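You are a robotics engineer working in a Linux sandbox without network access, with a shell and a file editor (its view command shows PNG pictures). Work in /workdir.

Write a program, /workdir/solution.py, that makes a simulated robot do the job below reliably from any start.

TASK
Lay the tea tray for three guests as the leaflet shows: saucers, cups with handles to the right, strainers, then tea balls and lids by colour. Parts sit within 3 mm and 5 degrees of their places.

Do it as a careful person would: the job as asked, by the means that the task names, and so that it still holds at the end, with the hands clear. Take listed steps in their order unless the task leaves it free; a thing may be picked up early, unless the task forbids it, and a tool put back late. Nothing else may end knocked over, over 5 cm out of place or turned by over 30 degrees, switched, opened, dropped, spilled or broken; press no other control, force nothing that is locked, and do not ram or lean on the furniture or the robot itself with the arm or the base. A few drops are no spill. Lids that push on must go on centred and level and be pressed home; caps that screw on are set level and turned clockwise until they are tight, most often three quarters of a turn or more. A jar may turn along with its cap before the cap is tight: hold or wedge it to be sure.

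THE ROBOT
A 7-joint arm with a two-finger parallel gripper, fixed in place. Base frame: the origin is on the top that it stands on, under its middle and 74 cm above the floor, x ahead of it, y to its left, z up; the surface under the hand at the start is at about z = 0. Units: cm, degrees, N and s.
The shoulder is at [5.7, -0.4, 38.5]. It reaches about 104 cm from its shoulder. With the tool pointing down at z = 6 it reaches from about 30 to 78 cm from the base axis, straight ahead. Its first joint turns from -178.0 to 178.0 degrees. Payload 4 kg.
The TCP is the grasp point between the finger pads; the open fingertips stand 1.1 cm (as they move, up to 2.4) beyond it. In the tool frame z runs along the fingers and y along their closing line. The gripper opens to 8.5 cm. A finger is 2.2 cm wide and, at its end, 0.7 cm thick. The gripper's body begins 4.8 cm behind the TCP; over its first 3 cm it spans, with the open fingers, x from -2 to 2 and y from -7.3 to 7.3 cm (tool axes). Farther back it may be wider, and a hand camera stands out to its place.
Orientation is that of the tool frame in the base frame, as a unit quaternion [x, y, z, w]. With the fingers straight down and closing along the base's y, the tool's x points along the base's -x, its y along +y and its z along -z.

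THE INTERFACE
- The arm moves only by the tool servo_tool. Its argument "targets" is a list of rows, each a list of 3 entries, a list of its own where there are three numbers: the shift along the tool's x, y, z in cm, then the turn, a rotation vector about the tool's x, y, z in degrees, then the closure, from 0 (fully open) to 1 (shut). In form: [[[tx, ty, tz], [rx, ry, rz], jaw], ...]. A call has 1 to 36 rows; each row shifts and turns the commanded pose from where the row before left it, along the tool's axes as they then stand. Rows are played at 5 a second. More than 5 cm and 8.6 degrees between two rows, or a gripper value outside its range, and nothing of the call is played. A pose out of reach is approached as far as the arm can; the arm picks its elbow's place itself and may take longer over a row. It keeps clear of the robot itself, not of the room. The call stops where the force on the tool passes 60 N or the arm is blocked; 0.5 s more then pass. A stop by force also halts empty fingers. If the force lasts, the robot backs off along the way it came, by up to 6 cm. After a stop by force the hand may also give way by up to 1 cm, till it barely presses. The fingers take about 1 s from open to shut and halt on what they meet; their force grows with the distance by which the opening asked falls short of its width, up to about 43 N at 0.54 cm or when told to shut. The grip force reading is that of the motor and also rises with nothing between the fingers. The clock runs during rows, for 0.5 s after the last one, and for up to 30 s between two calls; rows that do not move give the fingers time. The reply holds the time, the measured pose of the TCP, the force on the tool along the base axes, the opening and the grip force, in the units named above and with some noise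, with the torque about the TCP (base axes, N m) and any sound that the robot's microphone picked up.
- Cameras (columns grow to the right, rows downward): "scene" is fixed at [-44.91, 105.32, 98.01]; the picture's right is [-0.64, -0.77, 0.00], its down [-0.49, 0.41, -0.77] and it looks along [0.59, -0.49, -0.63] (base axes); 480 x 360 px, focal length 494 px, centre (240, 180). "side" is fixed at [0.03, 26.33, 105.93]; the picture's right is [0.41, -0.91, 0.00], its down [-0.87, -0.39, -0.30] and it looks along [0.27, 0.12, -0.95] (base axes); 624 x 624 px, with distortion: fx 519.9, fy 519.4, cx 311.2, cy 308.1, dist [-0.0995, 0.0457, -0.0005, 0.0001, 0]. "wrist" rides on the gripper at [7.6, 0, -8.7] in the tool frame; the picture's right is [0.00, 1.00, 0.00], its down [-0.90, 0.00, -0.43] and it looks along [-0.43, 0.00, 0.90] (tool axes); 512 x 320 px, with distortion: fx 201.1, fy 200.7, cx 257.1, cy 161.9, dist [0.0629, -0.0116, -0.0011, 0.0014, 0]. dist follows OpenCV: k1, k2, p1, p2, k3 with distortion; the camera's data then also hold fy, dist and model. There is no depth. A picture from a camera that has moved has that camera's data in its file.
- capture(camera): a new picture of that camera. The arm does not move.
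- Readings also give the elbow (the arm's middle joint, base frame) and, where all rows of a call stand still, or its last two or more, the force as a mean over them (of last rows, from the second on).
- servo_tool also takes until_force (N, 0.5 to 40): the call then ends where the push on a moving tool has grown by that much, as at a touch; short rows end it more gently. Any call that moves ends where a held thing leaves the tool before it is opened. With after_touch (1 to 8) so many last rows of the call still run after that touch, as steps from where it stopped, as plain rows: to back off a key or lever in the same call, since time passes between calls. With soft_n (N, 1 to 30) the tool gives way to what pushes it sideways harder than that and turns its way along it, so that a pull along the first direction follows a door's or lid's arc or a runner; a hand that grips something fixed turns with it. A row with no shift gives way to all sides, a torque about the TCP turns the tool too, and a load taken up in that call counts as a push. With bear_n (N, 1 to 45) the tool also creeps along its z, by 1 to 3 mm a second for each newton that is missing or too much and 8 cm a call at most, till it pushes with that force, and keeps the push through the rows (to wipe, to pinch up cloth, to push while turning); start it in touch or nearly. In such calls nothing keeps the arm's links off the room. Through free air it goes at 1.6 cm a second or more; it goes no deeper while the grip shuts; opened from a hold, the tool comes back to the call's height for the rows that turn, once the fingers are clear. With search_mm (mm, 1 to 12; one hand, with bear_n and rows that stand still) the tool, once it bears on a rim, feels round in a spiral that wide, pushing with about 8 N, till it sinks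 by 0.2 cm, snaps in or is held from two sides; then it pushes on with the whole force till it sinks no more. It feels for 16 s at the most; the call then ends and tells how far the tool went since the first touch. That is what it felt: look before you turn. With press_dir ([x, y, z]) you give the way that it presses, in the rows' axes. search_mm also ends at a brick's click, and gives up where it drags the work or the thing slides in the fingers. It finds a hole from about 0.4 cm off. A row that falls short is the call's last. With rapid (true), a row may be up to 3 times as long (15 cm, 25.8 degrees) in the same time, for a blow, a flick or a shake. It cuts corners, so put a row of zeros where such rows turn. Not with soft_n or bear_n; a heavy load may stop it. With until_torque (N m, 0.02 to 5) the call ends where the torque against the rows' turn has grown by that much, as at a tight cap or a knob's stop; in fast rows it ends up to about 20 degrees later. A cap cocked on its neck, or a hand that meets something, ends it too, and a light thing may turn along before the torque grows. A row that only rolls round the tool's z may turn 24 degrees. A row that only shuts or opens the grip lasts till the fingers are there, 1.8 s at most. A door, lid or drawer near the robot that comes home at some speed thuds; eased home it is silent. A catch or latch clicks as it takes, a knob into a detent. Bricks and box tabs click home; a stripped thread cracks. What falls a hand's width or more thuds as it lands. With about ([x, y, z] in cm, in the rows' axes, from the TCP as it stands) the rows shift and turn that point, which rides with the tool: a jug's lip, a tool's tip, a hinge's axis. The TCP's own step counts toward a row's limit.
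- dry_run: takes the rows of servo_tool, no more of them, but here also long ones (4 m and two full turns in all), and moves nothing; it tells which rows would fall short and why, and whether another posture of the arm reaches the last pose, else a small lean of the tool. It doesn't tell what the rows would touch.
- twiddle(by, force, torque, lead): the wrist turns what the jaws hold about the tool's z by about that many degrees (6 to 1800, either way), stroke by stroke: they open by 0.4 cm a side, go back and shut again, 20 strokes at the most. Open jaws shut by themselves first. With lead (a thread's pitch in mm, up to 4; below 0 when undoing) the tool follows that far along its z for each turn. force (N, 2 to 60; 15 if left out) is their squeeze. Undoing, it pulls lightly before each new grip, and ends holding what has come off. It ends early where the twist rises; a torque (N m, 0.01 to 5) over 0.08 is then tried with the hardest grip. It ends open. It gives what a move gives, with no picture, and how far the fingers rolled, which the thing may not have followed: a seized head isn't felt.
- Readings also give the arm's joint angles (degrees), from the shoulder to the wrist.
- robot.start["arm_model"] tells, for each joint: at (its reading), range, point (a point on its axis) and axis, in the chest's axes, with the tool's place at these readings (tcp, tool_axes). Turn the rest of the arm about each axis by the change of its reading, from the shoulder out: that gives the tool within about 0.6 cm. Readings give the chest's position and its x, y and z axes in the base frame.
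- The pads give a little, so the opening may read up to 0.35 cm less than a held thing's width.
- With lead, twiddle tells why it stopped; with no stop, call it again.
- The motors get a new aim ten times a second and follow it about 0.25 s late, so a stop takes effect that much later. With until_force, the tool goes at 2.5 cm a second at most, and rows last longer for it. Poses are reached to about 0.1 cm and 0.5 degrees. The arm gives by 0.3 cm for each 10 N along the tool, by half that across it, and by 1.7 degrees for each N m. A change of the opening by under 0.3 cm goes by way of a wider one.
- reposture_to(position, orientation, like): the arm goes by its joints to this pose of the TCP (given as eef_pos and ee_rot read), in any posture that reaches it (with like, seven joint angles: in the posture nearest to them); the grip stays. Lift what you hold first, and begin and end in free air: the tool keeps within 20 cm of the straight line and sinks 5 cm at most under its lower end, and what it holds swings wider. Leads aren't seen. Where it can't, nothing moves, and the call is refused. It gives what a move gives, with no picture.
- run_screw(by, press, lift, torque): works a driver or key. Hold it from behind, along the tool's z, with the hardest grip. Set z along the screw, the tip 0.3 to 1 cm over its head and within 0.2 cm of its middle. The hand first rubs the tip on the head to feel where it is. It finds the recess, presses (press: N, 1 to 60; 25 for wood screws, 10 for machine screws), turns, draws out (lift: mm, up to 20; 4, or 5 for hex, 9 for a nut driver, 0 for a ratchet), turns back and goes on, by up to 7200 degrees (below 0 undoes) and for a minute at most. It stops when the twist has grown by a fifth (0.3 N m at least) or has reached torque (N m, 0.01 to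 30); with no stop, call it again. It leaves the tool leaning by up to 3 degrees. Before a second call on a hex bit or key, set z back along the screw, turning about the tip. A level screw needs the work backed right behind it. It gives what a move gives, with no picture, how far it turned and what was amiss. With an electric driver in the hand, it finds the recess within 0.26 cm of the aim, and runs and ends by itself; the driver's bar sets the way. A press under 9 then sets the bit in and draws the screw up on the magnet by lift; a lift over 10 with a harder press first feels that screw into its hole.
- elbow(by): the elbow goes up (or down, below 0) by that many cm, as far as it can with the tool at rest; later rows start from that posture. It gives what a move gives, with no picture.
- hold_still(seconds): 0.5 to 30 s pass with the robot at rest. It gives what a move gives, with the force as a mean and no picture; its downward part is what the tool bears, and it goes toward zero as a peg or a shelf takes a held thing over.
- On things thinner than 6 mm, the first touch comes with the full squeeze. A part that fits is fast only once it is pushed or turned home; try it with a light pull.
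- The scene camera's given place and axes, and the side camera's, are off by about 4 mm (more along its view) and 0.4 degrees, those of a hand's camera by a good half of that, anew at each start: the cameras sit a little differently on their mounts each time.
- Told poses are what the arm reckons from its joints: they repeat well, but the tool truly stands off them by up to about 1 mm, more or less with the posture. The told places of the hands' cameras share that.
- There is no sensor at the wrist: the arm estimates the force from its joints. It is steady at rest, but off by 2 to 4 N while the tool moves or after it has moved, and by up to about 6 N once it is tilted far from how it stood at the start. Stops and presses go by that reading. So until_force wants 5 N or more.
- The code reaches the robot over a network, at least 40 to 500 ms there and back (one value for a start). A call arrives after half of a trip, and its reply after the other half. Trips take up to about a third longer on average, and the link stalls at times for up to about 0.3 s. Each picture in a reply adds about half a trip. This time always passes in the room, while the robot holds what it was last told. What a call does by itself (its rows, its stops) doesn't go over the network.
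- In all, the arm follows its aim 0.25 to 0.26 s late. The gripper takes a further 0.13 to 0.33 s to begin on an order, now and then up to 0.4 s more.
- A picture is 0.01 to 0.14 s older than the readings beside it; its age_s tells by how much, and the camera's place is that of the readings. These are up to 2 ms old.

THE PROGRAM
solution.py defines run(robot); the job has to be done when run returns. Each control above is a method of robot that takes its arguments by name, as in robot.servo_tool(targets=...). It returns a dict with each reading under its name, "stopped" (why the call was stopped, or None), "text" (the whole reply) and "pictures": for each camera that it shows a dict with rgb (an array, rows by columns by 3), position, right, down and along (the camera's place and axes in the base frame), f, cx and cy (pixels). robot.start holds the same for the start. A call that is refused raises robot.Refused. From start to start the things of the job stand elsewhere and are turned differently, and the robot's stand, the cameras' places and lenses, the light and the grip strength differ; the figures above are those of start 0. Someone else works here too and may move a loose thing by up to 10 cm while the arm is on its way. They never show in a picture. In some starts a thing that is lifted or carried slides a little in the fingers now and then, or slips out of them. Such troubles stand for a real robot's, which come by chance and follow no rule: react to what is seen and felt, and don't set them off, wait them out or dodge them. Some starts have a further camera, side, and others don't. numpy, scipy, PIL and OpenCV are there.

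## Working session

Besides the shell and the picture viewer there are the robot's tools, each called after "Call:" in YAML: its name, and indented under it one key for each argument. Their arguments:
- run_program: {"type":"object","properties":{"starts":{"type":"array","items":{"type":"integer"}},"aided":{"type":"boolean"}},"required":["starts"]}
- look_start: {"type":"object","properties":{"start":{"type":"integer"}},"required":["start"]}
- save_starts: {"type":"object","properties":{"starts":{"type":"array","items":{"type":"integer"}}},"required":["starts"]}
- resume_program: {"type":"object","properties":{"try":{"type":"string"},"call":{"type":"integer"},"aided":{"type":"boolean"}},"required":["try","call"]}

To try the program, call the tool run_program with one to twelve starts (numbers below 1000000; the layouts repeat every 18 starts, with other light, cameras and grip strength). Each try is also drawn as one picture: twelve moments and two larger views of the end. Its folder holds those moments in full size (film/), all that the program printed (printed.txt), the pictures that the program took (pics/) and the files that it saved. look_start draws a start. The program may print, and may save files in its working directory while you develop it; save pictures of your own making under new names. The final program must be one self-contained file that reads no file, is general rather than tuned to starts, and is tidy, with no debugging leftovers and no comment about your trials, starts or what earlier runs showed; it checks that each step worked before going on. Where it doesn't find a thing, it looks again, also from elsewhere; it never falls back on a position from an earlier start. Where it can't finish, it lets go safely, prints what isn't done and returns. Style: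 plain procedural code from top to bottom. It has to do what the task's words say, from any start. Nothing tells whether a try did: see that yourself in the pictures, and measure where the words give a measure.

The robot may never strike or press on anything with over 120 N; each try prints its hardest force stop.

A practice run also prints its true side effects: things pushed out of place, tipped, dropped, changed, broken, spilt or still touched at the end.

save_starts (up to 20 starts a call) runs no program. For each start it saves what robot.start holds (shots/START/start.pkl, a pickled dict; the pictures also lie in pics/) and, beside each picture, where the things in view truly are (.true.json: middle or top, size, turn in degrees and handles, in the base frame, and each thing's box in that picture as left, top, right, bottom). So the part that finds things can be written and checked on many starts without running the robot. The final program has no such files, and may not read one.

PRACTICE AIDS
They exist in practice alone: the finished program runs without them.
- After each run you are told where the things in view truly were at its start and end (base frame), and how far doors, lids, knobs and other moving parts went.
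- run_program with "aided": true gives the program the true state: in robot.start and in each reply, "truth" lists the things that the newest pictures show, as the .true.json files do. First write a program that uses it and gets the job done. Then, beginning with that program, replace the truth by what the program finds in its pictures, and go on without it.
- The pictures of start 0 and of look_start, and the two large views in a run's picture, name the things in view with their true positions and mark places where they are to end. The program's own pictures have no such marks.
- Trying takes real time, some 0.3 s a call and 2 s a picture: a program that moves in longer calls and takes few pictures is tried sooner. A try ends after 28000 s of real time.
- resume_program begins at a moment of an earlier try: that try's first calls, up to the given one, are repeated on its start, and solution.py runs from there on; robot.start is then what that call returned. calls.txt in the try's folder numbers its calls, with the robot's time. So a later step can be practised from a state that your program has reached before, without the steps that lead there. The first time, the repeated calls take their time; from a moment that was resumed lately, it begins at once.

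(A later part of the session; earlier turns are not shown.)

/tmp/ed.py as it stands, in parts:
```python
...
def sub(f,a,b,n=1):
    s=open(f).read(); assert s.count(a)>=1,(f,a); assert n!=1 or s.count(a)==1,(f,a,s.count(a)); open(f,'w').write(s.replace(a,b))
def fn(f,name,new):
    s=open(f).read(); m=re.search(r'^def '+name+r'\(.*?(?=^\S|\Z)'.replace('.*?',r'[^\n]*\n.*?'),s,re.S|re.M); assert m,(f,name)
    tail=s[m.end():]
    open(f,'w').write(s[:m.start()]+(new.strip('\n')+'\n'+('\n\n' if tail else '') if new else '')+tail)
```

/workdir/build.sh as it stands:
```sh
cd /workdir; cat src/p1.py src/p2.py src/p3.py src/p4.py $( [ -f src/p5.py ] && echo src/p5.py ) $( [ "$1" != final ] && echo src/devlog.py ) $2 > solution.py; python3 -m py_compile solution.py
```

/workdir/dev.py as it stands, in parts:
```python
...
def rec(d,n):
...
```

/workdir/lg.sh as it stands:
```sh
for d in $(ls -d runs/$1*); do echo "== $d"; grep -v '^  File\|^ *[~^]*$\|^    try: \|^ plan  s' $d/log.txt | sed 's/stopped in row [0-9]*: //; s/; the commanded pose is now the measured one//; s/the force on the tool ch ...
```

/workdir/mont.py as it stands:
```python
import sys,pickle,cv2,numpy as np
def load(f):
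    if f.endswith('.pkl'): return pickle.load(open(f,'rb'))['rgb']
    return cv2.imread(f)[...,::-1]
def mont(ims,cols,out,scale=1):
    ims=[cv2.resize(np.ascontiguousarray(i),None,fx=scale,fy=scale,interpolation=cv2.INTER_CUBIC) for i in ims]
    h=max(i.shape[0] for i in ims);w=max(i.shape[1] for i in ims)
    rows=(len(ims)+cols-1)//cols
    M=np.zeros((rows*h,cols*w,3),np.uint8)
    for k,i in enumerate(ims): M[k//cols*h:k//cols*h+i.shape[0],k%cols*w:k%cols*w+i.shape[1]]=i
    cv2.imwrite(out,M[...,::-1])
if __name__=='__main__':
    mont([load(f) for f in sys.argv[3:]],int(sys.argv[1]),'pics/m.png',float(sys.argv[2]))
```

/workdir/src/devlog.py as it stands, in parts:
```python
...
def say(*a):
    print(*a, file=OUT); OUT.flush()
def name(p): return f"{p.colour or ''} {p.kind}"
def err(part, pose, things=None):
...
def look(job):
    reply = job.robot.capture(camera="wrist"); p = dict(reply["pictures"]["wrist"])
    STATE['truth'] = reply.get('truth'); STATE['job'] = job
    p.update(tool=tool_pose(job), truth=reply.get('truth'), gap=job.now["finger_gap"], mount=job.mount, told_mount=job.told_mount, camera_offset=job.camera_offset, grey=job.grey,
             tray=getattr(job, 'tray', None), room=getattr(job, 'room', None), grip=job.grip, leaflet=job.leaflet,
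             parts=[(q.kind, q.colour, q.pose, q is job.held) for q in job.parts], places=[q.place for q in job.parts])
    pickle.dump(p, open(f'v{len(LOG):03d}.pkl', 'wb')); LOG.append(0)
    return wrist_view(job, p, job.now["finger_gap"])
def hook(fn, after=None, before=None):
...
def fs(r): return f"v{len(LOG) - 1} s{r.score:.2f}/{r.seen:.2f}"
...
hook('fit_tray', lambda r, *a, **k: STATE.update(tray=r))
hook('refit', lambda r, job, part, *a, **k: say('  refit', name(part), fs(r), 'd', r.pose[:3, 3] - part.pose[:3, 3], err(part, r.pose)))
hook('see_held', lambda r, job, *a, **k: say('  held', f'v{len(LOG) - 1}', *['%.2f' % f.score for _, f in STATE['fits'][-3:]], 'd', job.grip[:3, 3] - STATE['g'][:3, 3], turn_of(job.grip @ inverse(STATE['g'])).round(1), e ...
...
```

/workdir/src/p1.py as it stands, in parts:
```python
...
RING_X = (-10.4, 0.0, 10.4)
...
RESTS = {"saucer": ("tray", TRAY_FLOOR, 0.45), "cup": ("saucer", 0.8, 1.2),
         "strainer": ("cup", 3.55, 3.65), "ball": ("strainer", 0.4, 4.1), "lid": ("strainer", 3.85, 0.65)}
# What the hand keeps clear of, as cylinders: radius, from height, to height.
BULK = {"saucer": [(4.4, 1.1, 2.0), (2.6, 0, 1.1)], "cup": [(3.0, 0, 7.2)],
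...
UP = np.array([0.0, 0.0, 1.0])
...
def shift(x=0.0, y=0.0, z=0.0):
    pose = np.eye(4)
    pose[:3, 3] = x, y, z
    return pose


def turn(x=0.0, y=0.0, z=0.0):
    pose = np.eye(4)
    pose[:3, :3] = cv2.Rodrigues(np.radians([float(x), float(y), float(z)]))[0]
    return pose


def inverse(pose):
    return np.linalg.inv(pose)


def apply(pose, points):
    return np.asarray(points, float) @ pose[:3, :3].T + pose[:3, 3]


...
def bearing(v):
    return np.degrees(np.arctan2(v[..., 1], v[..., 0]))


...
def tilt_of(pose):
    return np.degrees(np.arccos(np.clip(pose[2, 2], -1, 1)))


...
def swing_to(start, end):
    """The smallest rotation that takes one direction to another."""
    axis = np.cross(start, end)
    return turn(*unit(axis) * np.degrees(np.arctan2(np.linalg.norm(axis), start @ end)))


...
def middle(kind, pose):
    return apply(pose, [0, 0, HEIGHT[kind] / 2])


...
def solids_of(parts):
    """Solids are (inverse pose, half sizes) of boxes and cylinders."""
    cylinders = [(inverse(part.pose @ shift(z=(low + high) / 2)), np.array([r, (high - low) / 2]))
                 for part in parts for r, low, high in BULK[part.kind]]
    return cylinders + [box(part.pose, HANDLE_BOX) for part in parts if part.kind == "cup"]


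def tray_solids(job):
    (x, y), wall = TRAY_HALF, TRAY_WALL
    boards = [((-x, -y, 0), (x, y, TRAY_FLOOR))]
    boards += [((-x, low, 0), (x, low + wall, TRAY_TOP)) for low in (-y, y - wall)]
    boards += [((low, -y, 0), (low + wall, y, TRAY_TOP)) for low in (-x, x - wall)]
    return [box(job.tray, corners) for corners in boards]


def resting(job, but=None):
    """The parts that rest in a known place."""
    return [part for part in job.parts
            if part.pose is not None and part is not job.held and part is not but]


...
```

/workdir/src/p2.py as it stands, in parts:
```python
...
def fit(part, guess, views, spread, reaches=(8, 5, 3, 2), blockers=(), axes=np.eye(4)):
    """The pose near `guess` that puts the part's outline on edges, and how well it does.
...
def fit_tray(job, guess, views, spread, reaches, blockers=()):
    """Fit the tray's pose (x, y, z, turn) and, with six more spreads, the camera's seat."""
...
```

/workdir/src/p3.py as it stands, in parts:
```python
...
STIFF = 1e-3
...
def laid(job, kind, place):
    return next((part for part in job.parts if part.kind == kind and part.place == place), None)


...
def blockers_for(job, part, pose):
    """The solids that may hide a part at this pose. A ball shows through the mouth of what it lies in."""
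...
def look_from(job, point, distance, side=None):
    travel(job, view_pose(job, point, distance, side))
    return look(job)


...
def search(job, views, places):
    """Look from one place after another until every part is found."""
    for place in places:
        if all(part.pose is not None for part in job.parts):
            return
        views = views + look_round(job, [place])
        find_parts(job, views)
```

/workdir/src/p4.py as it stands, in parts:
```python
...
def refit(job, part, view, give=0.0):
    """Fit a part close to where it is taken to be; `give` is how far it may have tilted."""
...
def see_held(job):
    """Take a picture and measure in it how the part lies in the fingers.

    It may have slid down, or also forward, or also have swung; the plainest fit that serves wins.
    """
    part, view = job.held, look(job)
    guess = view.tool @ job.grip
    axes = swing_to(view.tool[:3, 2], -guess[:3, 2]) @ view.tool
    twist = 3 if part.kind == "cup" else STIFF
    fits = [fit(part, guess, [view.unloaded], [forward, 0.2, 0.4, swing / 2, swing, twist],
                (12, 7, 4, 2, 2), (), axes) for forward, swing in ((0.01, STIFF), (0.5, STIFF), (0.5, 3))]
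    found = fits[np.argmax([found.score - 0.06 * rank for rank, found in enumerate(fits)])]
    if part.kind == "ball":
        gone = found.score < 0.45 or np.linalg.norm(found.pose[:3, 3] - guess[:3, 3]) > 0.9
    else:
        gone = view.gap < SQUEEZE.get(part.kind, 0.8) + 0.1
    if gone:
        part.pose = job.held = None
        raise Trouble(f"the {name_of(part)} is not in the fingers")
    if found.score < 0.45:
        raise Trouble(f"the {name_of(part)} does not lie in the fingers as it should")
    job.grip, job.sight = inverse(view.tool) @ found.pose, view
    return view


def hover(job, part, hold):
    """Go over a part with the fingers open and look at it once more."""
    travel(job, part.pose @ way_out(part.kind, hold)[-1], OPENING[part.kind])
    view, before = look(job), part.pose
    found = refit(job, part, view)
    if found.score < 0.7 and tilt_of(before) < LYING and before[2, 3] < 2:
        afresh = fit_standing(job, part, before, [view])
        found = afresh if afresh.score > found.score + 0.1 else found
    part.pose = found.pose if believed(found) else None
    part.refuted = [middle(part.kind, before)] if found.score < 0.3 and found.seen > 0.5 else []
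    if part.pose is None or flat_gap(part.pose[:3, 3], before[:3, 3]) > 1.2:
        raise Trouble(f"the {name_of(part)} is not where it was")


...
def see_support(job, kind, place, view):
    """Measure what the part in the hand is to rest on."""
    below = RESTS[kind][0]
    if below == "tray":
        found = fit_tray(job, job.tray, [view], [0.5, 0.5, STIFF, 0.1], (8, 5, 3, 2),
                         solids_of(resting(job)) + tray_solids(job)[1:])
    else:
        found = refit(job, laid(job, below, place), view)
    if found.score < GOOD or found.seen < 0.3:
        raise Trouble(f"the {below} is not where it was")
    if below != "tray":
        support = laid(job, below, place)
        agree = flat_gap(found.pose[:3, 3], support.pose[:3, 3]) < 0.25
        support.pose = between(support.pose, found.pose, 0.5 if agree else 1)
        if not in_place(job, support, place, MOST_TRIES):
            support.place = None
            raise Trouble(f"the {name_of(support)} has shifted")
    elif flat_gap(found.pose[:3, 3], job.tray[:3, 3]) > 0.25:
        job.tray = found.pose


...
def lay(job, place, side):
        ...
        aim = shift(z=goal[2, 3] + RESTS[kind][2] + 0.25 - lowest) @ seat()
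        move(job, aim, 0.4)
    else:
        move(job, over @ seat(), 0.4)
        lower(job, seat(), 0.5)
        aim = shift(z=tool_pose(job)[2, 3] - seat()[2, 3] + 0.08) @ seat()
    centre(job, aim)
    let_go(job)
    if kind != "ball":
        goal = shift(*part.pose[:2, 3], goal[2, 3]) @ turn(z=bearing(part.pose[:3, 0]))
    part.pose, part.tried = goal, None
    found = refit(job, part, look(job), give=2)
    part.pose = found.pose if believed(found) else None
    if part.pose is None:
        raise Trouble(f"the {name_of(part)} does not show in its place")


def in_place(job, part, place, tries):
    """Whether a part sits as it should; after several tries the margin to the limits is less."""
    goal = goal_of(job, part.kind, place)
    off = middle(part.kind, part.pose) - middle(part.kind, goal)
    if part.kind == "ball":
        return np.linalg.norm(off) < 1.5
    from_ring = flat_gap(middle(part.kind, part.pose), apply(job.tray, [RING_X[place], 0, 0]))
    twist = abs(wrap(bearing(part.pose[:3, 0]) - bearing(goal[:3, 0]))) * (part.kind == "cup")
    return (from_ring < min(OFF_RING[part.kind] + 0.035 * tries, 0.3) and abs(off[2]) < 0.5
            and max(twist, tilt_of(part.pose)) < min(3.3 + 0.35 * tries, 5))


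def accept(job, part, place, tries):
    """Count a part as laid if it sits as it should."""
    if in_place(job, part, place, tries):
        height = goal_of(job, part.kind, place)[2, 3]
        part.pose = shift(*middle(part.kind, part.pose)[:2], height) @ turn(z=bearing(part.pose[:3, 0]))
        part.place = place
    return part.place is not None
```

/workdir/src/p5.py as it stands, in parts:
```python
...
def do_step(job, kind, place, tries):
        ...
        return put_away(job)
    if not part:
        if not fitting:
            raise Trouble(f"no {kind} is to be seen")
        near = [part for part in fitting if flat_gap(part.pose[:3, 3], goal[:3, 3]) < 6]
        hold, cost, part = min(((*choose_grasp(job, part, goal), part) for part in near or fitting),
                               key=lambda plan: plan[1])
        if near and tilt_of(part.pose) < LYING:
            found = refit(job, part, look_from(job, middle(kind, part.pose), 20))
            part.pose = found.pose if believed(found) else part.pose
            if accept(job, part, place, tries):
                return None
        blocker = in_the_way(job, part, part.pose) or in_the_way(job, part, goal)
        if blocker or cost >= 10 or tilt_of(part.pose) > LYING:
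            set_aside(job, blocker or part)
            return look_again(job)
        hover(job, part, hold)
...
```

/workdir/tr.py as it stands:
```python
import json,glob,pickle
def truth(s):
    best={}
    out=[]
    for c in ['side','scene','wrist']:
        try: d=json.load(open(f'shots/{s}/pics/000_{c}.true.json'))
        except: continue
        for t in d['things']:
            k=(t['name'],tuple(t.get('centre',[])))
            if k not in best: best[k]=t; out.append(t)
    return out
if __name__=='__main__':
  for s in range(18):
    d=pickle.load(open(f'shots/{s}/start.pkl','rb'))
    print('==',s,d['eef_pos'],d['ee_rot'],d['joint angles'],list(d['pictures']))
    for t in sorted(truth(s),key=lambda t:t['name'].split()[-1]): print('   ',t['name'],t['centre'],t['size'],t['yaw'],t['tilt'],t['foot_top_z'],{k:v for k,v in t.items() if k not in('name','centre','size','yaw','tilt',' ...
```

```bash
cd /workdir && cat res.py; cat > t34.py <<'E'
from dev import *
import re
for d in sorted(sum([glob.glob(f'runs/{a}*') for a in sys.argv[1:]],[])):
    L=open(d+'/log.txt').read().split('\n')
    print('==',d)
    for i,l in enumerate(L):
        if l.startswith('  tray'):
            n=int(re.search(r'v(\d+)',l).group(1))
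            job,v=rec(d,n);p=pickle.load(open(f'{d}/v{n:03d}.pkl','rb'))
            found = fit_tray(job, job.tray, [v], [0.5, 0.5, STIFF, 0.1], (8, 5, 3, 2), solids_of(resting(job)) + tray_solids(job)[1:])
            t=[t for t in p['truth'] if 'tray' in t['name']][0]
            T=shift(*t['centre'][:2],0.9)@turn(z=t['yaw'])
            if T[:2,1]@job.tray[:2,1]<0: T=T@turn(z=180)
            T=T@shift(y=-0.18)
            nxt=[x for x in L[i:] if 'INPLACE' in x or 'OFF' in x][0]
            print(n,'%.2f/%.1f'%(found.score,found.seen),'local-survey',apply(inverse(job.tray),found.pose[:3,3])[:2],'true-survey',apply(inverse(job.tray),T[:3,3])[:2],nxt)
E
python3 t34.py 030 027 | sed 's/  */ /g'
```

```text
# final errors from the last truth of each run
import sys,glob,pickle,numpy as np,os
from tr import truth
np.set_printoptions(precision=2,suppress=True,linewidth=200)
for d in sorted(glob.glob('runs/'+sys.argv[1]+'*')):
    T={}
    fs=sorted(glob.glob(d+'/v*.pkl'))[-2:]
    L=[t for f in fs for t in pickle.load(open(f,'rb'))['truth'] or []]
    tr=[t for t in L if 'tray' in t['name']]
    if not tr: print(d,'no truth');continue
    tr=tr[-1];a=np.radians(tr['yaw']);R=np.array([[np.cos(a),np.sin(a)],[-np.sin(a),np.cos(a)]]);out={}
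    for t in L:
        k=t['name'].split()[-1]
        if k not in('saucer','cup','strainer','lid','ball'): continue
        c=np.array(t['centre'][:2])
        if k=='cup': c=c-1.25*np.array([np.cos(np.radians(t['yaw'])),np.sin(np.radians(t['yaw']))])
        l=R@(c-tr['centre'][:2])+[0,.18];i=int(np.clip(round(l[0]/10.4),-1,1));l[0]-=i*10.4
        out[k,i]=('%+.0f%+.0f'%tuple(l*100) if len(sys.argv)>2 else '%.2f'%np.hypot(*l))+('(%+d)'%(t['yaw']-tr['yaw']) if k=='cup' else '')+('T%d'%t['tilt'] if t['tilt']>1 and k!='ball' else '')
    log=open(d+'/log.txt').read()
    print(d[5:],' | '.join(k[:2]+' '+' '.join(out.get((k,i),'-') for i in(-1,0,1)) for k in('saucer','cup','strainer','ball','lid')),'|',log.strip().split('\n')[-1][4:],'!!',log.count('!!'))
== runs/027_start1
10 0.80/1.7 local-survey [ 0.06 -0.03] true-survey [0.13 0.07] INPLACE saucer [-0.04 -0.04] tilt 0.2 
15 0.81/1.7 local-survey [ 0.04 -0.09] true-survey [0.13 0.07] INPLACE saucer [-0.01 -0.03] tilt 0.6 
20 0.92/1.0 local-survey [ 0.04 -0.13] true-survey [0.13 0.07] INPLACE saucer [-0.01 -0.11] tilt 0.5 
== runs/027_start14
17 0.85/1.6 local-survey [ 0.07 -0.03] true-survey [-0.01 0.09] INPLACE saucer [ 0. -0.04] tilt 0.3 
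22 0.85/1.5 local-survey [ 0.07 -0.03] true-survey [-0.01 0.09] INPLACE saucer [0.02 0.03] tilt 0.1 
27 0.85/0.7 local-survey [ 0.05 -0.07] true-survey [-0.01 0.09] INPLACE saucer [ 0. -0.04] tilt 0.0 
== runs/027_start5
10 0.78/1.9 local-survey [ 0.05 -0.03] true-survey [0.12 0.01] INPLACE saucer [0.04 0.05] tilt 0.1 
15 0.85/1.8 local-survey [ 0.04 -0.07] true-survey [0.12 0.01] INPLACE saucer [ 0.04 -0.04] tilt 0.5 
20 0.93/1.0 local-survey [ 0.04 -0.14] true-survey [0.12 0.01] INPLACE saucer [ 0.02 -0.06] tilt 0.4 
== runs/027_start9
10 0.81/1.8 local-survey [ 0.06 -0.05] true-survey [0.12 0.02] INPLACE saucer [-0.03 -0.06] tilt 0.1 
15 0.83/1.7 local-survey [ 0.04 -0.09] true-survey [0.12 0.02] INPLACE saucer [ 0. -0.04] tilt 0.3 
20 0.97/0.7 local-survey [ 0.03 -0.15] true-survey [0.12 0.02] INPLACE saucer [ 0.01 -0.07] tilt 0.3 
== runs/030_start0
10 0.78/1.6 local-survey [ 0.07 -0.04] true-survey [0.09 0.04] INPLACE saucer [-0.04 -0.04] tilt 0.1 
15 0.81/1.8 local-survey [ 0.05 -0.08] true-survey [0.09 0.04] INPLACE saucer [-0.04 -0.02] tilt 0.5 
24 0.87/0.7 local-survey [-0.02 -0.07] true-survey [0.09 0.04] INPLACE saucer [0.04 0.05] tilt 0.4 
== runs/030_start4
10 0.80/1.5 local-survey [ 0.11 -0.06] true-survey [-0.03 0.03] INPLACE saucer [ 0.02 -0. ] tilt 0.2 
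15 0.80/1.9 local-survey [ 0.07 -0.12] true-survey [-0.03 0.03] INPLACE saucer [ 0.03 -0.06] tilt 0.5 
20 0.85/1.0 local-survey [ 0.06 -0.13] true-survey [-0.03 0.13] INPLACE saucer [0.03 0.05] tilt 0.3 
== runs/030_start6
10 0.73/1.8 local-survey [ 0.05 -0.01] true-survey [-0.03 0.05] INPLACE saucer [ 0.02 -0. ] tilt 0.2 
15 0.82/1.5 local-survey [ 0.07 -0.03] true-survey [-0.03 0.05] INPLACE saucer [ 0.02 -0.03] tilt 0.3 
20 0.89/0.8 local-survey [-0.02 -0.04] true-survey [-0.03 0.05] INPLACE saucer [ 0.04 -0.02] tilt 0.2 
== runs/030_start8
10 0.76/1.8 local-survey [ 0. -0.04] true-survey [0.02 0.01] INPLACE saucer [-0.01 0. ] tilt 0.2 
15 0.80/1.8 local-survey [ 0.02 -0.08] true-survey [0.02 0.01] INPLACE saucer [0.01 0.01] tilt 1.0 
20 0.93/0.9 local-survey [-0.02 -0.16] true-survey [0.02 0.01] INPLACE saucer [ 0.04 -0.1 ] tilt 0.5 
```

```bash
cd /workdir && cp -r src src_v4 && cat /tmp/ed.py && cat > /tmp/e1.py <<'E'
exec(open('/tmp/ed.py').read())
fn('src/p3.py','goal_of','''def ring_of(job, kind, place):
    """The middle of a place. A saucer has little play in its ring, so it tells if the tray has crept."""
    ring, saucer = apply(job.tray, [RING_X[place], 0, 0]), laid(job, "saucer", place)
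    if saucer and kind != "saucer":
        ring[:2] = np.clip(ring[:2], saucer.pose[:2, 3] - PLAY, saucer.pose[:2, 3] + PLAY)
    return ring


def goal_of(job, kind, place):
    """Where a part belongs, going by what it is to rest on."""
    below, height, _ = RESTS[kind]
    foot = ring_of(job, kind, place)
    if below != "tray":
        support = laid(job, below, place)
        support = (support.pose if support else goal_of(job, below, place))[:3, 3]
        slack = 0.2 if kind == "ball" else PLAY
        foot = support + np.clip((foot - support) * [1, 1, 0], -slack, slack)
    return shift(*foot + height * UP) @ turn(z=bearing(job.tray[:3, 0]))
''')
sub('src/p1.py','''# What the hand keeps clear of''','''PLAY = 0.07  # so far off the middle of its support a part may be set, to keep the stack over the ring
# What the hand keeps clear of''')
fn('src/p4.py','refit','''def refit(job, part, guess, view, give=STIFF):
    """Fit a part close to where it is taken to be; `give` is how far it may have tilted."""
    twist = 5 if part.kind == "cup" else STIFF
    tilt = STIFF if part.kind == "ball" else 3 if tilt_of(guess) > 1 else give
    lift = 0.05 if tilt == STIFF else 0.15
    return fit(part, guess, [view], [0.7, 0.7, lift, tilt, tilt, twist], (10, 6, 3, 2),
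               blockers_for(job, part, guess), swing_to(UP, guess[:3, 2]))


def plainest(fits):
    """The first of these fits, unless a later and freer one is clearly better."""
    return fits[np.argmin([np.log(1.04 - found.score) + 0.35 * rank for rank, found in enumerate(fits)])]


def seated(job, part, place):
    """The part's pose if it stood level at the height of its place."""
    height = goal_of(job, part.kind, place)[2, 3]
    return shift(*middle(part.kind, part.pose)[:2], height) @ turn(z=bearing(part.pose[:3, 0]))


def see_seated(job, part, place, view):
    """Measure a part that is in or near its place."""
    return plainest([refit(job, part, seated(job, part, place), view), refit(job, part, part.pose, view, 2)])
''')
sub('src/p4.py','''    """Take a picture and measure in it how the part lies in the fingers.

    It may have slid down, or also forward, or also have swung; the plainest fit that serves wins.
    """''','''    """Take a picture and measure in it how the part lies in the fingers.

    It may have slid down, or also forward, or also have swung.
    """''')
sub('src/p4.py','''    found = fits[np.argmax([found.score - 0.06 * rank for rank, found in enumerate(fits)])]
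''','''    found = plainest(fits)
''')
sub('src/p4.py','''    found = refit(job, part, view)
    if found.score < 0.7''','''    found = refit(job, part, before, view)
    if found.score < 0.7''')
sub('src/p4.py','''    below = RESTS[kind][0]
    if below == "tray":''','''    below = RESTS[kind][0]
    support = laid(job, below, place)
    if below == "tray":''')
sub('src/p4.py','''refit(job, laid(job, below, place), view)''','''refit(job, support, support.pose, view)''')
sub('src/p4.py','''        support = laid(job, below, place)
        agree''','''        agree''')
sub('src/p4.py','''    if kind != "ball":
        goal = shift(*part.pose[:2, 3], goal[2, 3]) @ turn(z=bearing(part.pose[:3, 0]))
    part.pose, part.tried = goal, None
    found = refit(job, part, look(job), give=2)
''','''    part.pose, part.tried = goal if kind == "ball" else seated(job, part, place), None
    found = see_seated(job, part, place, look(job))
''')
sub('src/p4.py','''apply(job.tray, [RING_X[place], 0, 0]))
    twist''','''ring_of(job, part.kind, place))
    twist''')
sub('src/p4.py','''        height = goal_of(job, part.kind, place)[2, 3]
        part.pose = shift(*middle(part.kind, part.pose)[:2], height) @ turn(z=bearing(part.pose[:3, 0]))
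        part.place = place
''','''        part.pose, part.place = seated(job, part, place), place
''')
sub('src/p5.py','''refit(job, part, look_from(job, middle(kind, part.pose), 20))''','''see_seated(job, part, place, look_from(job, middle(kind, part.pose), 20))''')
sub('src/devlog.py','''hook('refit', lambda r, job, part, *a, **k: say(''','''hook('see_seated', lambda r, job, part, *a, **k: say('  seated', name(part), fs(r), 'd', r.pose[:3, 3] - part.pose[:3, 3], err(part, r.pose)))
hook('refit', lambda r, job, part, *a, **k: traceback.extract_stack()[-3].name != 'see_seated' and say(''')
E
python3 /tmp/e1.py && sh build.sh dev && grep -n "refit(" src/p*.py
```

```text
import re
def sub(f,a,b,n=1):
    s=open(f).read(); assert s.count(a)>=1,(f,a); assert n!=1 or s.count(a)==1,(f,a,s.count(a)); open(f,'w').write(s.replace(a,b))
def fn(f,name,new):
    s=open(f).read(); m=re.search(r'^def '+name+r'\(.*?(?=^\S|\Z)'.replace('.*?',r'[^\n]*\n.*?'),s,re.S|re.M); assert m,(f,name)
    tail=s[m.end():]
    open(f,'w').write(s[:m.start()]+(new.strip('\n')+'\n'+('\n\n' if tail else '') if new else '')+tail)
src/p4.py:100:def refit(job, part, guess, view, give=STIFF):
src/p4.py:122:    return plainest([refit(job, part, seated(job, part, place), view), refit(job, part, part.pose, view, 2)])
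src/p4.py:154:    found = refit(job, part, before, view)
src/p4.py:224:        found = refit(job, support, support.pose, view)
```

Call:
run_program:
  starts: [10,11,12,13,15,16,17]
  aided: true

```text
start 10: the program ran to its end; ended at 579 s after 330 calls; force stops 0; side effects: none; picture: runs/031_start10/film.png
truly, at the start (base frame, cm): bamboo tea tray middle [37.8, 35.0, 2.4], turned -90.0 degrees; saucer middle [41.8, 70.0, 1.9], turned -90.0 degrees; yellow tea cup middle [30.8, -5.3, 4.5], turned -72.0 degrees; tea strainer middle [34.4, 6.6, 3.2], turned 8.0 degrees; yellow tea ball middle [12.9, 50.9, 1.3], turned -98.0 degrees; yellow cup lid middle [14.6, 29.6, 2.3], turned -32.0 degrees; saucer middle [29.3, 70.0, 1.9], turned -90.0 degrees; red tea cup middle [42.3, 11.2, 4.5], turned -90.0 degrees; tea strainer middle [22.3, 14.0, 3.2], turned -90.0 degrees; red tea ball middle [12.9, 63.2, 1.3], turned -119.0 degrees; red cup lid middle [24.9, 24.6, 2.6], turned 28.0 degrees; saucer middle [40.3, 58.5, 1.9], turned -90.0 degrees; green tea cup middle [57.1, 7.6, 3.6], turned 78.0 degrees; tea strainer middle [21.3, 4.5, 3.2], turned -90.0 degrees; green tea ball middle [28.1, 53.1, 2.2], turned 37.0 degrees; green cup lid middle [18.5, 43.7, 2.6], turned -176.0 degrees
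truly, at the end (base frame, cm): bamboo tea tray middle [37.8, 35.0, 2.4], turned -90.0 degrees; saucer middle [37.6, 24.7, 2.5], turned -157.0 degrees; yellow tea cup middle [37.5, 44.1, 5.9], turned -89.0 degrees; tea strainer middle [37.4, 45.4, 8.1], turned 51.0 degrees; yellow tea ball middle [37.6, 45.5, 7.6], turned -65.0 degrees; yellow cup lid middle [37.4, 45.4, 11.4], turned -50.0 degrees; saucer middle [37.6, 35.0, 2.5], turned -162.0 degrees; red tea cup middle [37.6, 33.7, 5.9], turned -88.0 degrees; tea strainer middle [37.5, 35.0, 8.1], turned -77.0 degrees; red tea ball middle [37.6, 35.2, 7.6], turned -95.0 degrees; red cup lid middle [37.4, 35.1, 11.4], turned 25.0 degrees; saucer middle [37.5, 45.5, 2.5], turned -154.0 degrees; green tea cup middle [37.6, 23.4, 5.9], turned -90.0 degrees; tea strainer middle [37.5, 24.6, 8.1], turned -90.0 degrees; green tea ball middle [37.6, 24.7, 7.6], turned 9.0 degrees; green cup lid middle [37.6, 24.7, 11.4], turned 147.0 degrees
The tray is laid.

start 11: the program ran to its end; ended at 592 s after 329 calls; force stops 0; side effects: none; picture: runs/031_start11/film.png
truly, at the start (base frame, cm): bamboo tea tray middle [37.8, 40.0, 2.4], turned -90.0 degrees; saucer middle [41.8, 75.0, 1.9], turned -90.0 degrees; yellow tea cup middle [31.3, 5.2, 4.5], turned -90.0 degrees; tea strainer middle [32.3, 17.5, 3.2], turned -90.0 degrees; yellow tea ball middle [21.8, 61.4, 2.2], turned 71.0 degrees; yellow cup lid middle [22.8, 40.0, 2.6], turned -90.0 degrees; saucer middle [29.3, 75.0, 1.9], turned -90.0 degrees; red tea cup middle [42.3, 16.2, 4.5], turned -90.0 degrees; tea strainer middle [23.2, 20.7, 3.2], turned -60.0 degrees; red tea ball middle [11.6, 68.3, 1.3], turned 98.0 degrees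; red cup lid middle [19.0, 31.6, 2.6], turned 57.0 degrees; saucer middle [40.3, 63.5, 1.9], turned -90.0 degrees; green tea cup middle [42.4, -0.4, 4.5], turned -52.0 degrees; tea strainer middle [22.5, 6.3, 3.2], turned -168.0 degrees; green tea ball middle [30.0, 67.4, 2.2], turned -8.0 degrees; green cup lid middle [26.3, 49.2, 2.6], turned -20.0 degrees
truly, at the end (base frame, cm): bamboo tea tray middle [37.8, 40.0, 2.4], turned -90.0 degrees; saucer middle [37.6, 29.7, 2.5], turned -157.0 degrees; yellow tea cup middle [37.6, 49.2, 5.9], turned -88.0 degrees; tea strainer middle [37.4, 50.6, 8.1], turned -65.0 degrees; yellow tea ball middle [37.5, 50.7, 7.6], turned 55.0 degrees; yellow cup lid middle [37.4, 50.6, 11.4], turned -102.0 degrees; saucer middle [37.5, 40.1, 2.5], turned -162.0 degrees; red tea cup middle [37.5, 38.9, 5.9], turned -90.0 degrees; tea strainer middle [37.5, 40.2, 8.1], turned -54.0 degrees; red tea ball middle [37.7, 40.4, 7.6], turned 66.0 degrees; red cup lid middle [37.5, 40.2, 11.4], turned 38.0 degrees; saucer middle [37.5, 50.5, 2.5], turned -157.0 degrees; green tea cup middle [37.6, 28.5, 5.9], turned -89.0 degrees; tea strainer middle [37.6, 29.8, 8.1], turned 135.0 degrees; green tea ball middle [37.8, 30.0, 7.6], turned -36.0 degrees; green cup lid middle [37.6, 29.7, 11.4], turned -44.0 degrees
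The tray is laid.

start 12: the program ran to its end; ended at 583 s after 317 calls; force stops 0; side effects: none; picture: runs/031_start12/film.png
truly, at the start (base frame, cm): bamboo tea tray middle [37.8, 35.0, 2.4], turned -90.0 degrees; saucer middle [41.8, 70.0, 1.9], turned -90.0 degrees; yellow tea cup middle [32.1, -7.4, 4.3], turned 60.0 degrees; tea strainer middle [32.3, 12.5, 3.2], turned -90.0 degrees; yellow tea ball middle [21.3, 54.0, 2.4], turned -90.0 degrees; yellow cup lid middle [20.3, 34.1, 2.6], turned -40.0 degrees; saucer middle [29.3, 70.0, 1.9], turned -90.0 degrees; red tea cup middle [42.3, 11.2, 4.5], turned -90.0 degrees; tea strainer middle [23.7, 15.3, 3.2], turned 17.0 degrees; red tea ball middle [16.1, 57.1, 2.2], turned -113.0 degrees; red cup lid middle [19.6, 24.4, 2.6], turned 76.0 degrees; saucer middle [40.3, 58.5, 1.9], turned -90.0 degrees; green tea cup middle [46.6, -3.2, 4.5], turned 37.0 degrees; tea strainer middle [24.6, 6.9, 3.2], turned 0.0 degrees; green tea ball middle [26.3, 56.6, 2.2], turned -28.0 degrees; green cup lid middle [21.5, 46.2, 2.6], turned 140.0 degrees
truly, at the end (base frame, cm): bamboo tea tray middle [37.8, 35.0, 2.4], turned -90.0 degrees; saucer middle [37.6, 24.6, 2.5], turned -158.0 degrees; yellow tea cup middle [37.6, 44.2, 5.9], turned -89.0 degrees; tea strainer middle [37.6, 45.4, 8.1], turned -62.0 degrees; yellow tea ball middle [37.6, 45.4, 7.6], turned -110.0 degrees; yellow cup lid middle [37.6, 45.4, 11.4], turned -52.0 degrees; saucer middle [37.6, 35.0, 2.5], turned -162.0 degrees; red tea cup middle [37.7, 33.8, 5.9], turned -89.0 degrees; tea strainer middle [37.6, 35.0, 8.1], turned 56.0 degrees; red tea ball middle [37.7, 35.0, 7.6], turned -144.0 degrees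; red cup lid middle [37.7, 35.1, 11.4], turned 64.0 degrees; saucer middle [37.6, 45.5, 2.5], turned -154.0 degrees; green tea cup middle [37.6, 23.4, 5.9], turned -90.0 degrees; tea strainer middle [37.6, 24.7, 8.1], turned -12.0 degrees; green tea ball middle [37.9, 24.6, 7.6], turned -63.0 degrees; green cup lid middle [37.6, 24.6, 11.4], turned 105.0 degrees
The tray is laid.

start 13: the program ran to its end; ended at 629 s after 355 calls; force stops 0; side effects: none; picture: runs/031_start13/film.png
truly, at the start (base frame, cm): bamboo tea tray middle [37.8, 40.0, 2.4], turned -90.0 degrees; saucer middle [41.8, 75.0, 1.9], turned -90.0 degrees; yellow tea cup middle [31.3, 5.2, 4.5], turned -90.0 degrees; tea strainer middle [29.8, 16.8, 3.2], turned 84.0 degrees; yellow tea ball middle [22.7, 61.7, 2.2], turned -56.0 degrees; yellow cup lid middle [25.8, 38.4, 2.6], turned 55.0 degrees; saucer middle [29.3, 75.0, 1.9], turned -90.0 degrees; red tea cup middle [42.1, 18.0, 4.5], turned -173.0 degrees; tea strainer middle [22.3, 19.0, 3.2], turned -90.0 degrees; red tea ball middle [16.1, 65.4, 2.2], turned 148.0 degrees; red cup lid middle [8.0, 38.2, 1.7], turned -68.0 degrees; saucer middle [40.3, 63.5, 1.9], turned -90.0 degrees; green tea cup middle [42.3, 5.2, 4.5], turned -90.0 degrees; tea strainer middle [22.8, 4.5, 3.2], turned 86.0 degrees; green tea ball middle [31.1, 64.9, 2.2], turned -79.0 degrees; green cup lid middle [23.2, 51.4, 2.6], turned 147.0 degrees
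truly, at the end (base frame, cm): bamboo tea tray middle [37.8, 40.0, 2.4], turned -90.0 degrees; saucer middle [37.6, 29.7, 2.5], turned -158.0 degrees; yellow tea cup middle [37.6, 49.1, 5.9], turned -89.0 degrees; tea strainer middle [37.5, 50.4, 8.1], turned 133.0 degrees; yellow tea ball middle [37.7, 50.6, 7.6], turned -76.0 degrees; yellow cup lid middle [37.5, 50.5, 11.4], turned 49.0 degrees; saucer middle [37.6, 40.1, 2.5], turned -162.0 degrees; red tea cup middle [37.6, 38.8, 5.9], turned -89.0 degrees; tea strainer middle [37.6, 40.0, 8.1], turned -86.0 degrees; red tea ball middle [37.6, 40.0, 7.6], turned 120.0 degrees; red cup lid middle [37.6, 40.0, 11.4], turned -106.0 degrees; saucer middle [37.6, 50.4, 2.5], turned -128.0 degrees; green tea cup middle [37.7, 28.4, 5.9], turned -89.0 degrees; tea strainer middle [37.6, 29.6, 8.1], turned 39.0 degrees; green tea ball middle [37.6, 29.7, 7.6], turned -103.0 degrees; green cup lid middle [37.6, 29.6, 11.4], turned 119.0 degrees
Looking again: the saucer is not in the fingers.
The tray is laid.

start 15: the program ran to its end; ended at 546 s after 322 calls; force stops 0; side effects: none; picture: runs/031_start15/film.png
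truly, at the start (base frame, cm): bamboo tea tray middle [37.8, 30.0, 2.4], turned -90.0 degrees; saucer middle [41.8, 65.0, 1.9], turned -90.0 degrees; yellow tea cup middle [24.6, -13.2, 4.0], turned -173.0 degrees; tea strainer middle [34.3, 1.6, 3.2], turned -98.0 degrees; yellow tea ball middle [21.3, 49.0, 2.4], turned -90.0 degrees; yellow cup lid middle [16.6, 30.5, 2.6], turned -142.0 degrees; saucer middle [29.3, 65.0, 1.9], turned -90.0 degrees; red tea cup middle [42.3, 6.2, 4.5], turned -90.0 degrees; tea strainer middle [21.0, 10.0, 3.2], turned 67.0 degrees; red tea ball middle [13.4, 58.3, 1.3], turned -39.0 degrees; red cup lid middle [22.8, 20.0, 2.6], turned -90.0 degrees; saucer middle [40.3, 53.5, 1.9], turned -90.0 degrees; green tea cup middle [46.9, -8.0, 4.5], turned 15.0 degrees; tea strainer middle [21.3, -0.5, 3.2], turned -90.0 degrees; green tea ball middle [24.8, 55.9, 2.2], turned -157.0 degrees; green cup lid middle [22.8, 40.0, 2.6], turned -90.0 degrees
truly, at the end (base frame, cm): bamboo tea tray middle [37.9, 30.0, 2.4], turned -90.0 degrees; saucer middle [37.6, 19.7, 2.5], turned -155.0 degrees; yellow tea cup middle [37.6, 39.1, 5.9], turned -89.0 degrees; tea strainer middle [37.6, 40.3, 8.1], turned -49.0 degrees; yellow tea ball middle [37.6, 40.5, 7.6], turned -110.0 degrees; yellow cup lid middle [37.6, 40.4, 11.4], turned -163.0 degrees; saucer middle [37.6, 40.4, 2.5], turned -157.0 degrees; red tea cup middle [37.7, 28.7, 5.9], turned -89.0 degrees; tea strainer middle [37.6, 19.6, 8.1], turned 159.0 degrees; red tea ball middle [37.6, 30.1, 7.6], turned -6.0 degrees; red cup lid middle [37.6, 30.1, 11.4], turned -98.0 degrees; saucer middle [37.7, 30.0, 2.5], turned -158.0 degrees; green tea cup middle [37.6, 18.3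, 5.9], turned -90.0 degrees; tea strainer middle [37.7, 30.1, 8.1], turned -58.0 degrees; green tea ball middle [37.7, 19.7, 7.6], turned 163.0 degrees; green cup lid middle [37.6, 19.6, 11.4], turned -127.0 degrees
The tray is laid.

start 16: the program ran to its end; ended at 636 s after 317 calls; force stops 0; side effects: none; picture: runs/031_start16/film.png
truly, at the start (base frame, cm): bamboo tea tray middle [37.8, 30.0, 2.4], turned -90.0 degrees; saucer middle [41.8, 65.0, 1.9], turned -90.0 degrees; yellow tea cup middle [31.3, -4.8, 4.5], turned -90.0 degrees; tea strainer middle [32.3, 5.2, 3.2], turned -173.0 degrees; yellow tea ball middle [13.7, 51.4, 1.3], turned -97.0 degrees; yellow cup lid middle [26.1, 23.8, 2.6], turned -2.0 degrees; saucer middle [29.3, 65.0, 1.9], turned -90.0 degrees; red tea cup middle [42.3, 6.2, 4.5], turned -90.0 degrees; tea strainer middle [22.3, 9.0, 3.2], turned -90.0 degrees; red tea ball middle [20.3, 54.0, 2.2], turned -158.0 degrees; red cup lid middle [17.6, 19.4, 2.6], turned -43.0 degrees; saucer middle [40.3, 53.5, 1.9], turned -90.0 degrees; green tea cup middle [41.1, -4.9, 4.5], turned 142.0 degrees; tea strainer middle [21.3, -8.5, 3.2], turned -59.0 degrees; green tea ball middle [27.5, 57.4, 2.2], turned -154.0 degrees; green cup lid middle [25.0, 42.8, 2.6], turned 86.0 degrees
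truly, at the end (base frame, cm): bamboo tea tray middle [37.8, 30.0, 2.4], turned -90.0 degrees; saucer middle [37.5, 19.6, 2.5], turned -157.0 degrees; yellow tea cup middle [37.6, 39.1, 5.9], turned -89.0 degrees; tea strainer middle [37.6, 40.4, 8.1], turned -133.0 degrees; yellow tea ball middle [37.6, 40.5, 7.6], turned -45.0 degrees; yellow cup lid middle [37.5, 40.5, 11.4], turned 2.0 degrees; saucer middle [37.6, 40.4, 2.5], turned -157.0 degrees; red tea cup middle [37.7, 28.8, 5.9], turned -89.0 degrees; tea strainer middle [37.5, 19.7, 8.1], turned 22.0 degrees; red tea ball middle [37.7, 30.1, 7.6], turned 170.0 degrees; red cup lid middle [37.6, 30.1, 11.4], turned -34.0 degrees; saucer middle [37.6, 30.0, 2.5], turned -157.0 degrees; green tea cup middle [37.6, 18.4, 5.9], turned -90.0 degrees; tea strainer middle [37.6, 30.1, 8.1], turned 112.0 degrees; green tea ball middle [37.7, 19.7, 7.6], turned 170.0 degrees; green cup lid middle [37.5, 19.6, 11.4], turned 50.0 degrees
The tray is laid.

start 17: the program ran to its end; ended at 567 s after 328 calls; force stops 0; side effects: none; picture: runs/031_start17/film.png
truly, at the start (base frame, cm): bamboo tea tray middle [37.8, 40.0, 2.4], turned -90.0 degrees; saucer middle [41.8, 75.0, 1.9], turned -90.0 degrees; yellow tea cup middle [31.3, 5.2, 4.5], turned -90.0 degrees; tea strainer middle [34.0, 16.8, 3.2], turned -139.0 degrees; yellow tea ball middle [24.3, 62.0, 2.2], turned -169.0 degrees; yellow cup lid middle [13.8, 44.0, 2.2], turned -53.0 degrees; saucer middle [29.3, 75.0, 1.9], turned -90.0 degrees; red tea cup middle [42.3, 16.2, 4.5], turned -90.0 degrees; tea strainer middle [24.5, 19.6, 3.2], turned -5.0 degrees; red tea ball middle [20.3, 67.0, 2.4], turned -90.0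 degrees; red cup lid middle [25.1, 30.7, 2.6], turned -139.0 degrees; saucer middle [40.3, 63.5, 1.9], turned -90.0 degrees; green tea cup middle [43.7, 3.8, 4.5], turned -100.0 degrees; tea strainer middle [21.3, 9.5, 3.2], turned -90.0 degrees; green tea ball middle [31.3, 67.3, 2.2], turned 168.0 degrees; green cup lid middle [25.9, 50.6, 2.6], turned -85.0 degrees
truly, at the end (base frame, cm): bamboo tea tray middle [37.8, 40.0, 2.4], turned -90.0 degrees; saucer middle [37.6, 29.7, 2.5], turned -158.0 degrees; yellow tea cup middle [37.6, 49.2, 5.9], turned -89.0 degrees; tea strainer middle [37.5, 50.5, 8.1], turned -110.0 degrees; yellow tea ball middle [37.5, 50.5, 7.6], turned 178.0 degrees; yellow cup lid middle [37.5, 50.5, 11.4], turned -73.0 degrees; saucer middle [37.6, 40.1, 2.5], turned -162.0 degrees; red tea cup middle [37.7, 38.8, 5.9], turned -89.0 degrees; tea strainer middle [37.5, 40.1, 8.1], turned -2.0 degrees; red tea ball middle [37.5, 40.1, 7.6], turned -118.0 degrees; red cup lid middle [37.5, 40.0, 11.4], turned -146.0 degrees; saucer middle [37.6, 50.5, 2.5], turned -154.0 degrees; green tea cup middle [37.7, 28.4, 5.9], turned -89.0 degrees; tea strainer middle [37.6, 29.6, 8.1], turned -62.0 degrees; green tea ball middle [37.6, 29.7, 7.6], turned 144.0 degrees; green cup lid middle [37.6, 29.7, 11.4], turned -109.0 degrees
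The tray is laid.
```

```bash
cd /workdir && python3 res.py 031 s && for s in 10 11 12 13 15 16 17; do sh lg.sh 031_start$s | grep "!!\|==\|\*\*\|ASIDE\|PUTAWAY\|found\|survey"; done
```

```text
031_start10 sa -10-12 -0-2 -10-2 | cu +5-14(+1) +5-6(+2) -5-2(+0) | st +0-22 -0-12 -0-12 | ba -10-2 -20-2 -10-2 | li +0-22 -10-22 -10-2 | laid 15 t 579.2 cpu 26 !! 2
031_start11 sa -10-12 -10-12 -10-2 | cu -5-6(+2) -15-12(+0) -15-4(+1) | st -20-22 -20-12 -20-2 | ba -30-12 -40+8 -40+18 | li -20-22 -20-12 -10-2 | laid 15 t 592.2 cpu 26 !! 2
031_start12 sa -10-2 -0-2 -0-2 | cu -5-4(+1) -5+6(+1) -5-2(+0) | st +0-2 -0-2 -10-2 | ba +0-2 -0+8 -0+28 | li +0-2 -10+8 -0-2 | laid 15 t 582.6 cpu 26 !! 0
031_start13 sa +0-2 -10-2 -10-2 | cu +5-4(+1) -5-4(+1) -5+6(+1) | st +0-12 -0-2 -0-2 | ba -20+8 -0-2 -10-2 | li -10-12 -0-2 -0-2 | laid 15 t 628.6 cpu 28 !! 1
031_start15 sa +0-12 -0-2 -10-12 | cu +5-14(+1) +5-4(+1) +5-12(+0) | st +10-12 -10-2 -0-12 | ba -10-12 -10-12 -10-2 | li +0-12 -10-12 -0-12 | laid 15 t 546.4 cpu 27 !! 0
031_start16 sa +0-2 -0-2 -0-12 | cu +5-4(+1) -5+6(+1) -5-2(+0) | st +0-2 -10-2 -10-12 | ba -10-2 -10+8 -10+8 | li -10-12 -10-2 -0-12 | laid 15 t 636.0 cpu 25 !! 0
031_start17 sa -10-2 -10-2 -10-2 | cu -5-4(+1) -5+6(+1) -5+6(+1) | st -10-12 -10-12 -0-2 | ba -10-12 -10-12 -10-2 | li -10-12 -0-12 -10-2 | laid 15 t 566.4 cpu 26 !! 0
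== runs/031_start10
survey [-0.1 -0.1 0.09] [ 0.08 -0.22 -0.09] [37.54 35.03 0.9 ] []
 !! OFF green cup [-0.03 -0.18] tilt 0.0 yaw 0.5
 !! OFF strainer [ 0.12 -0.14] tilt 0.0 
 found [] v86
== runs/031_start11
survey [0.03 0.22 0.11] [ 0.12 0.43 -0.03] [37.62 40.16 0.9 ] []
 !! OFF saucer [-0.02 -0.18] tilt 0.0 
 !! OFF saucer [-0.04 -0.15] tilt 0.0 
 found [] v86
== runs/031_start12
survey [ 0.06 -0.12 -0.01] [-0.06 -0.36 0.22] [37.7 35.04 0.9 ] []
 found [] v84
== runs/031_start13
survey [-0.19 0.08 0.44] [ 0.09 -0.11 0.19] [37.6 40.07 0.9 ] []
!! see_held: the saucer is not in the fingers
 found [(' saucer', [38.6, 66.0, 0.9], 'err [-0.05 0.07 0. ] tilt 0.0/0')] v11
 found [] v88
== runs/031_start15
survey [-0.04 0.05 -0.1 ] [-0.06 -0.29 -0.21] [37.57 30.05 0.9 ] []
 found [] v84
== runs/031_start16
survey [ 0.21 -0.08 -0.1 ] [ 0.12 -0.05 -0.15] [37.53 30.01 0.9 ] []
 found [] v84
== runs/031_start17
survey [-0.05 0.02 0.21] [ 0.29 0.05 -0.21] [37.56 40.09 0.9 ] []
 found [] v84
```

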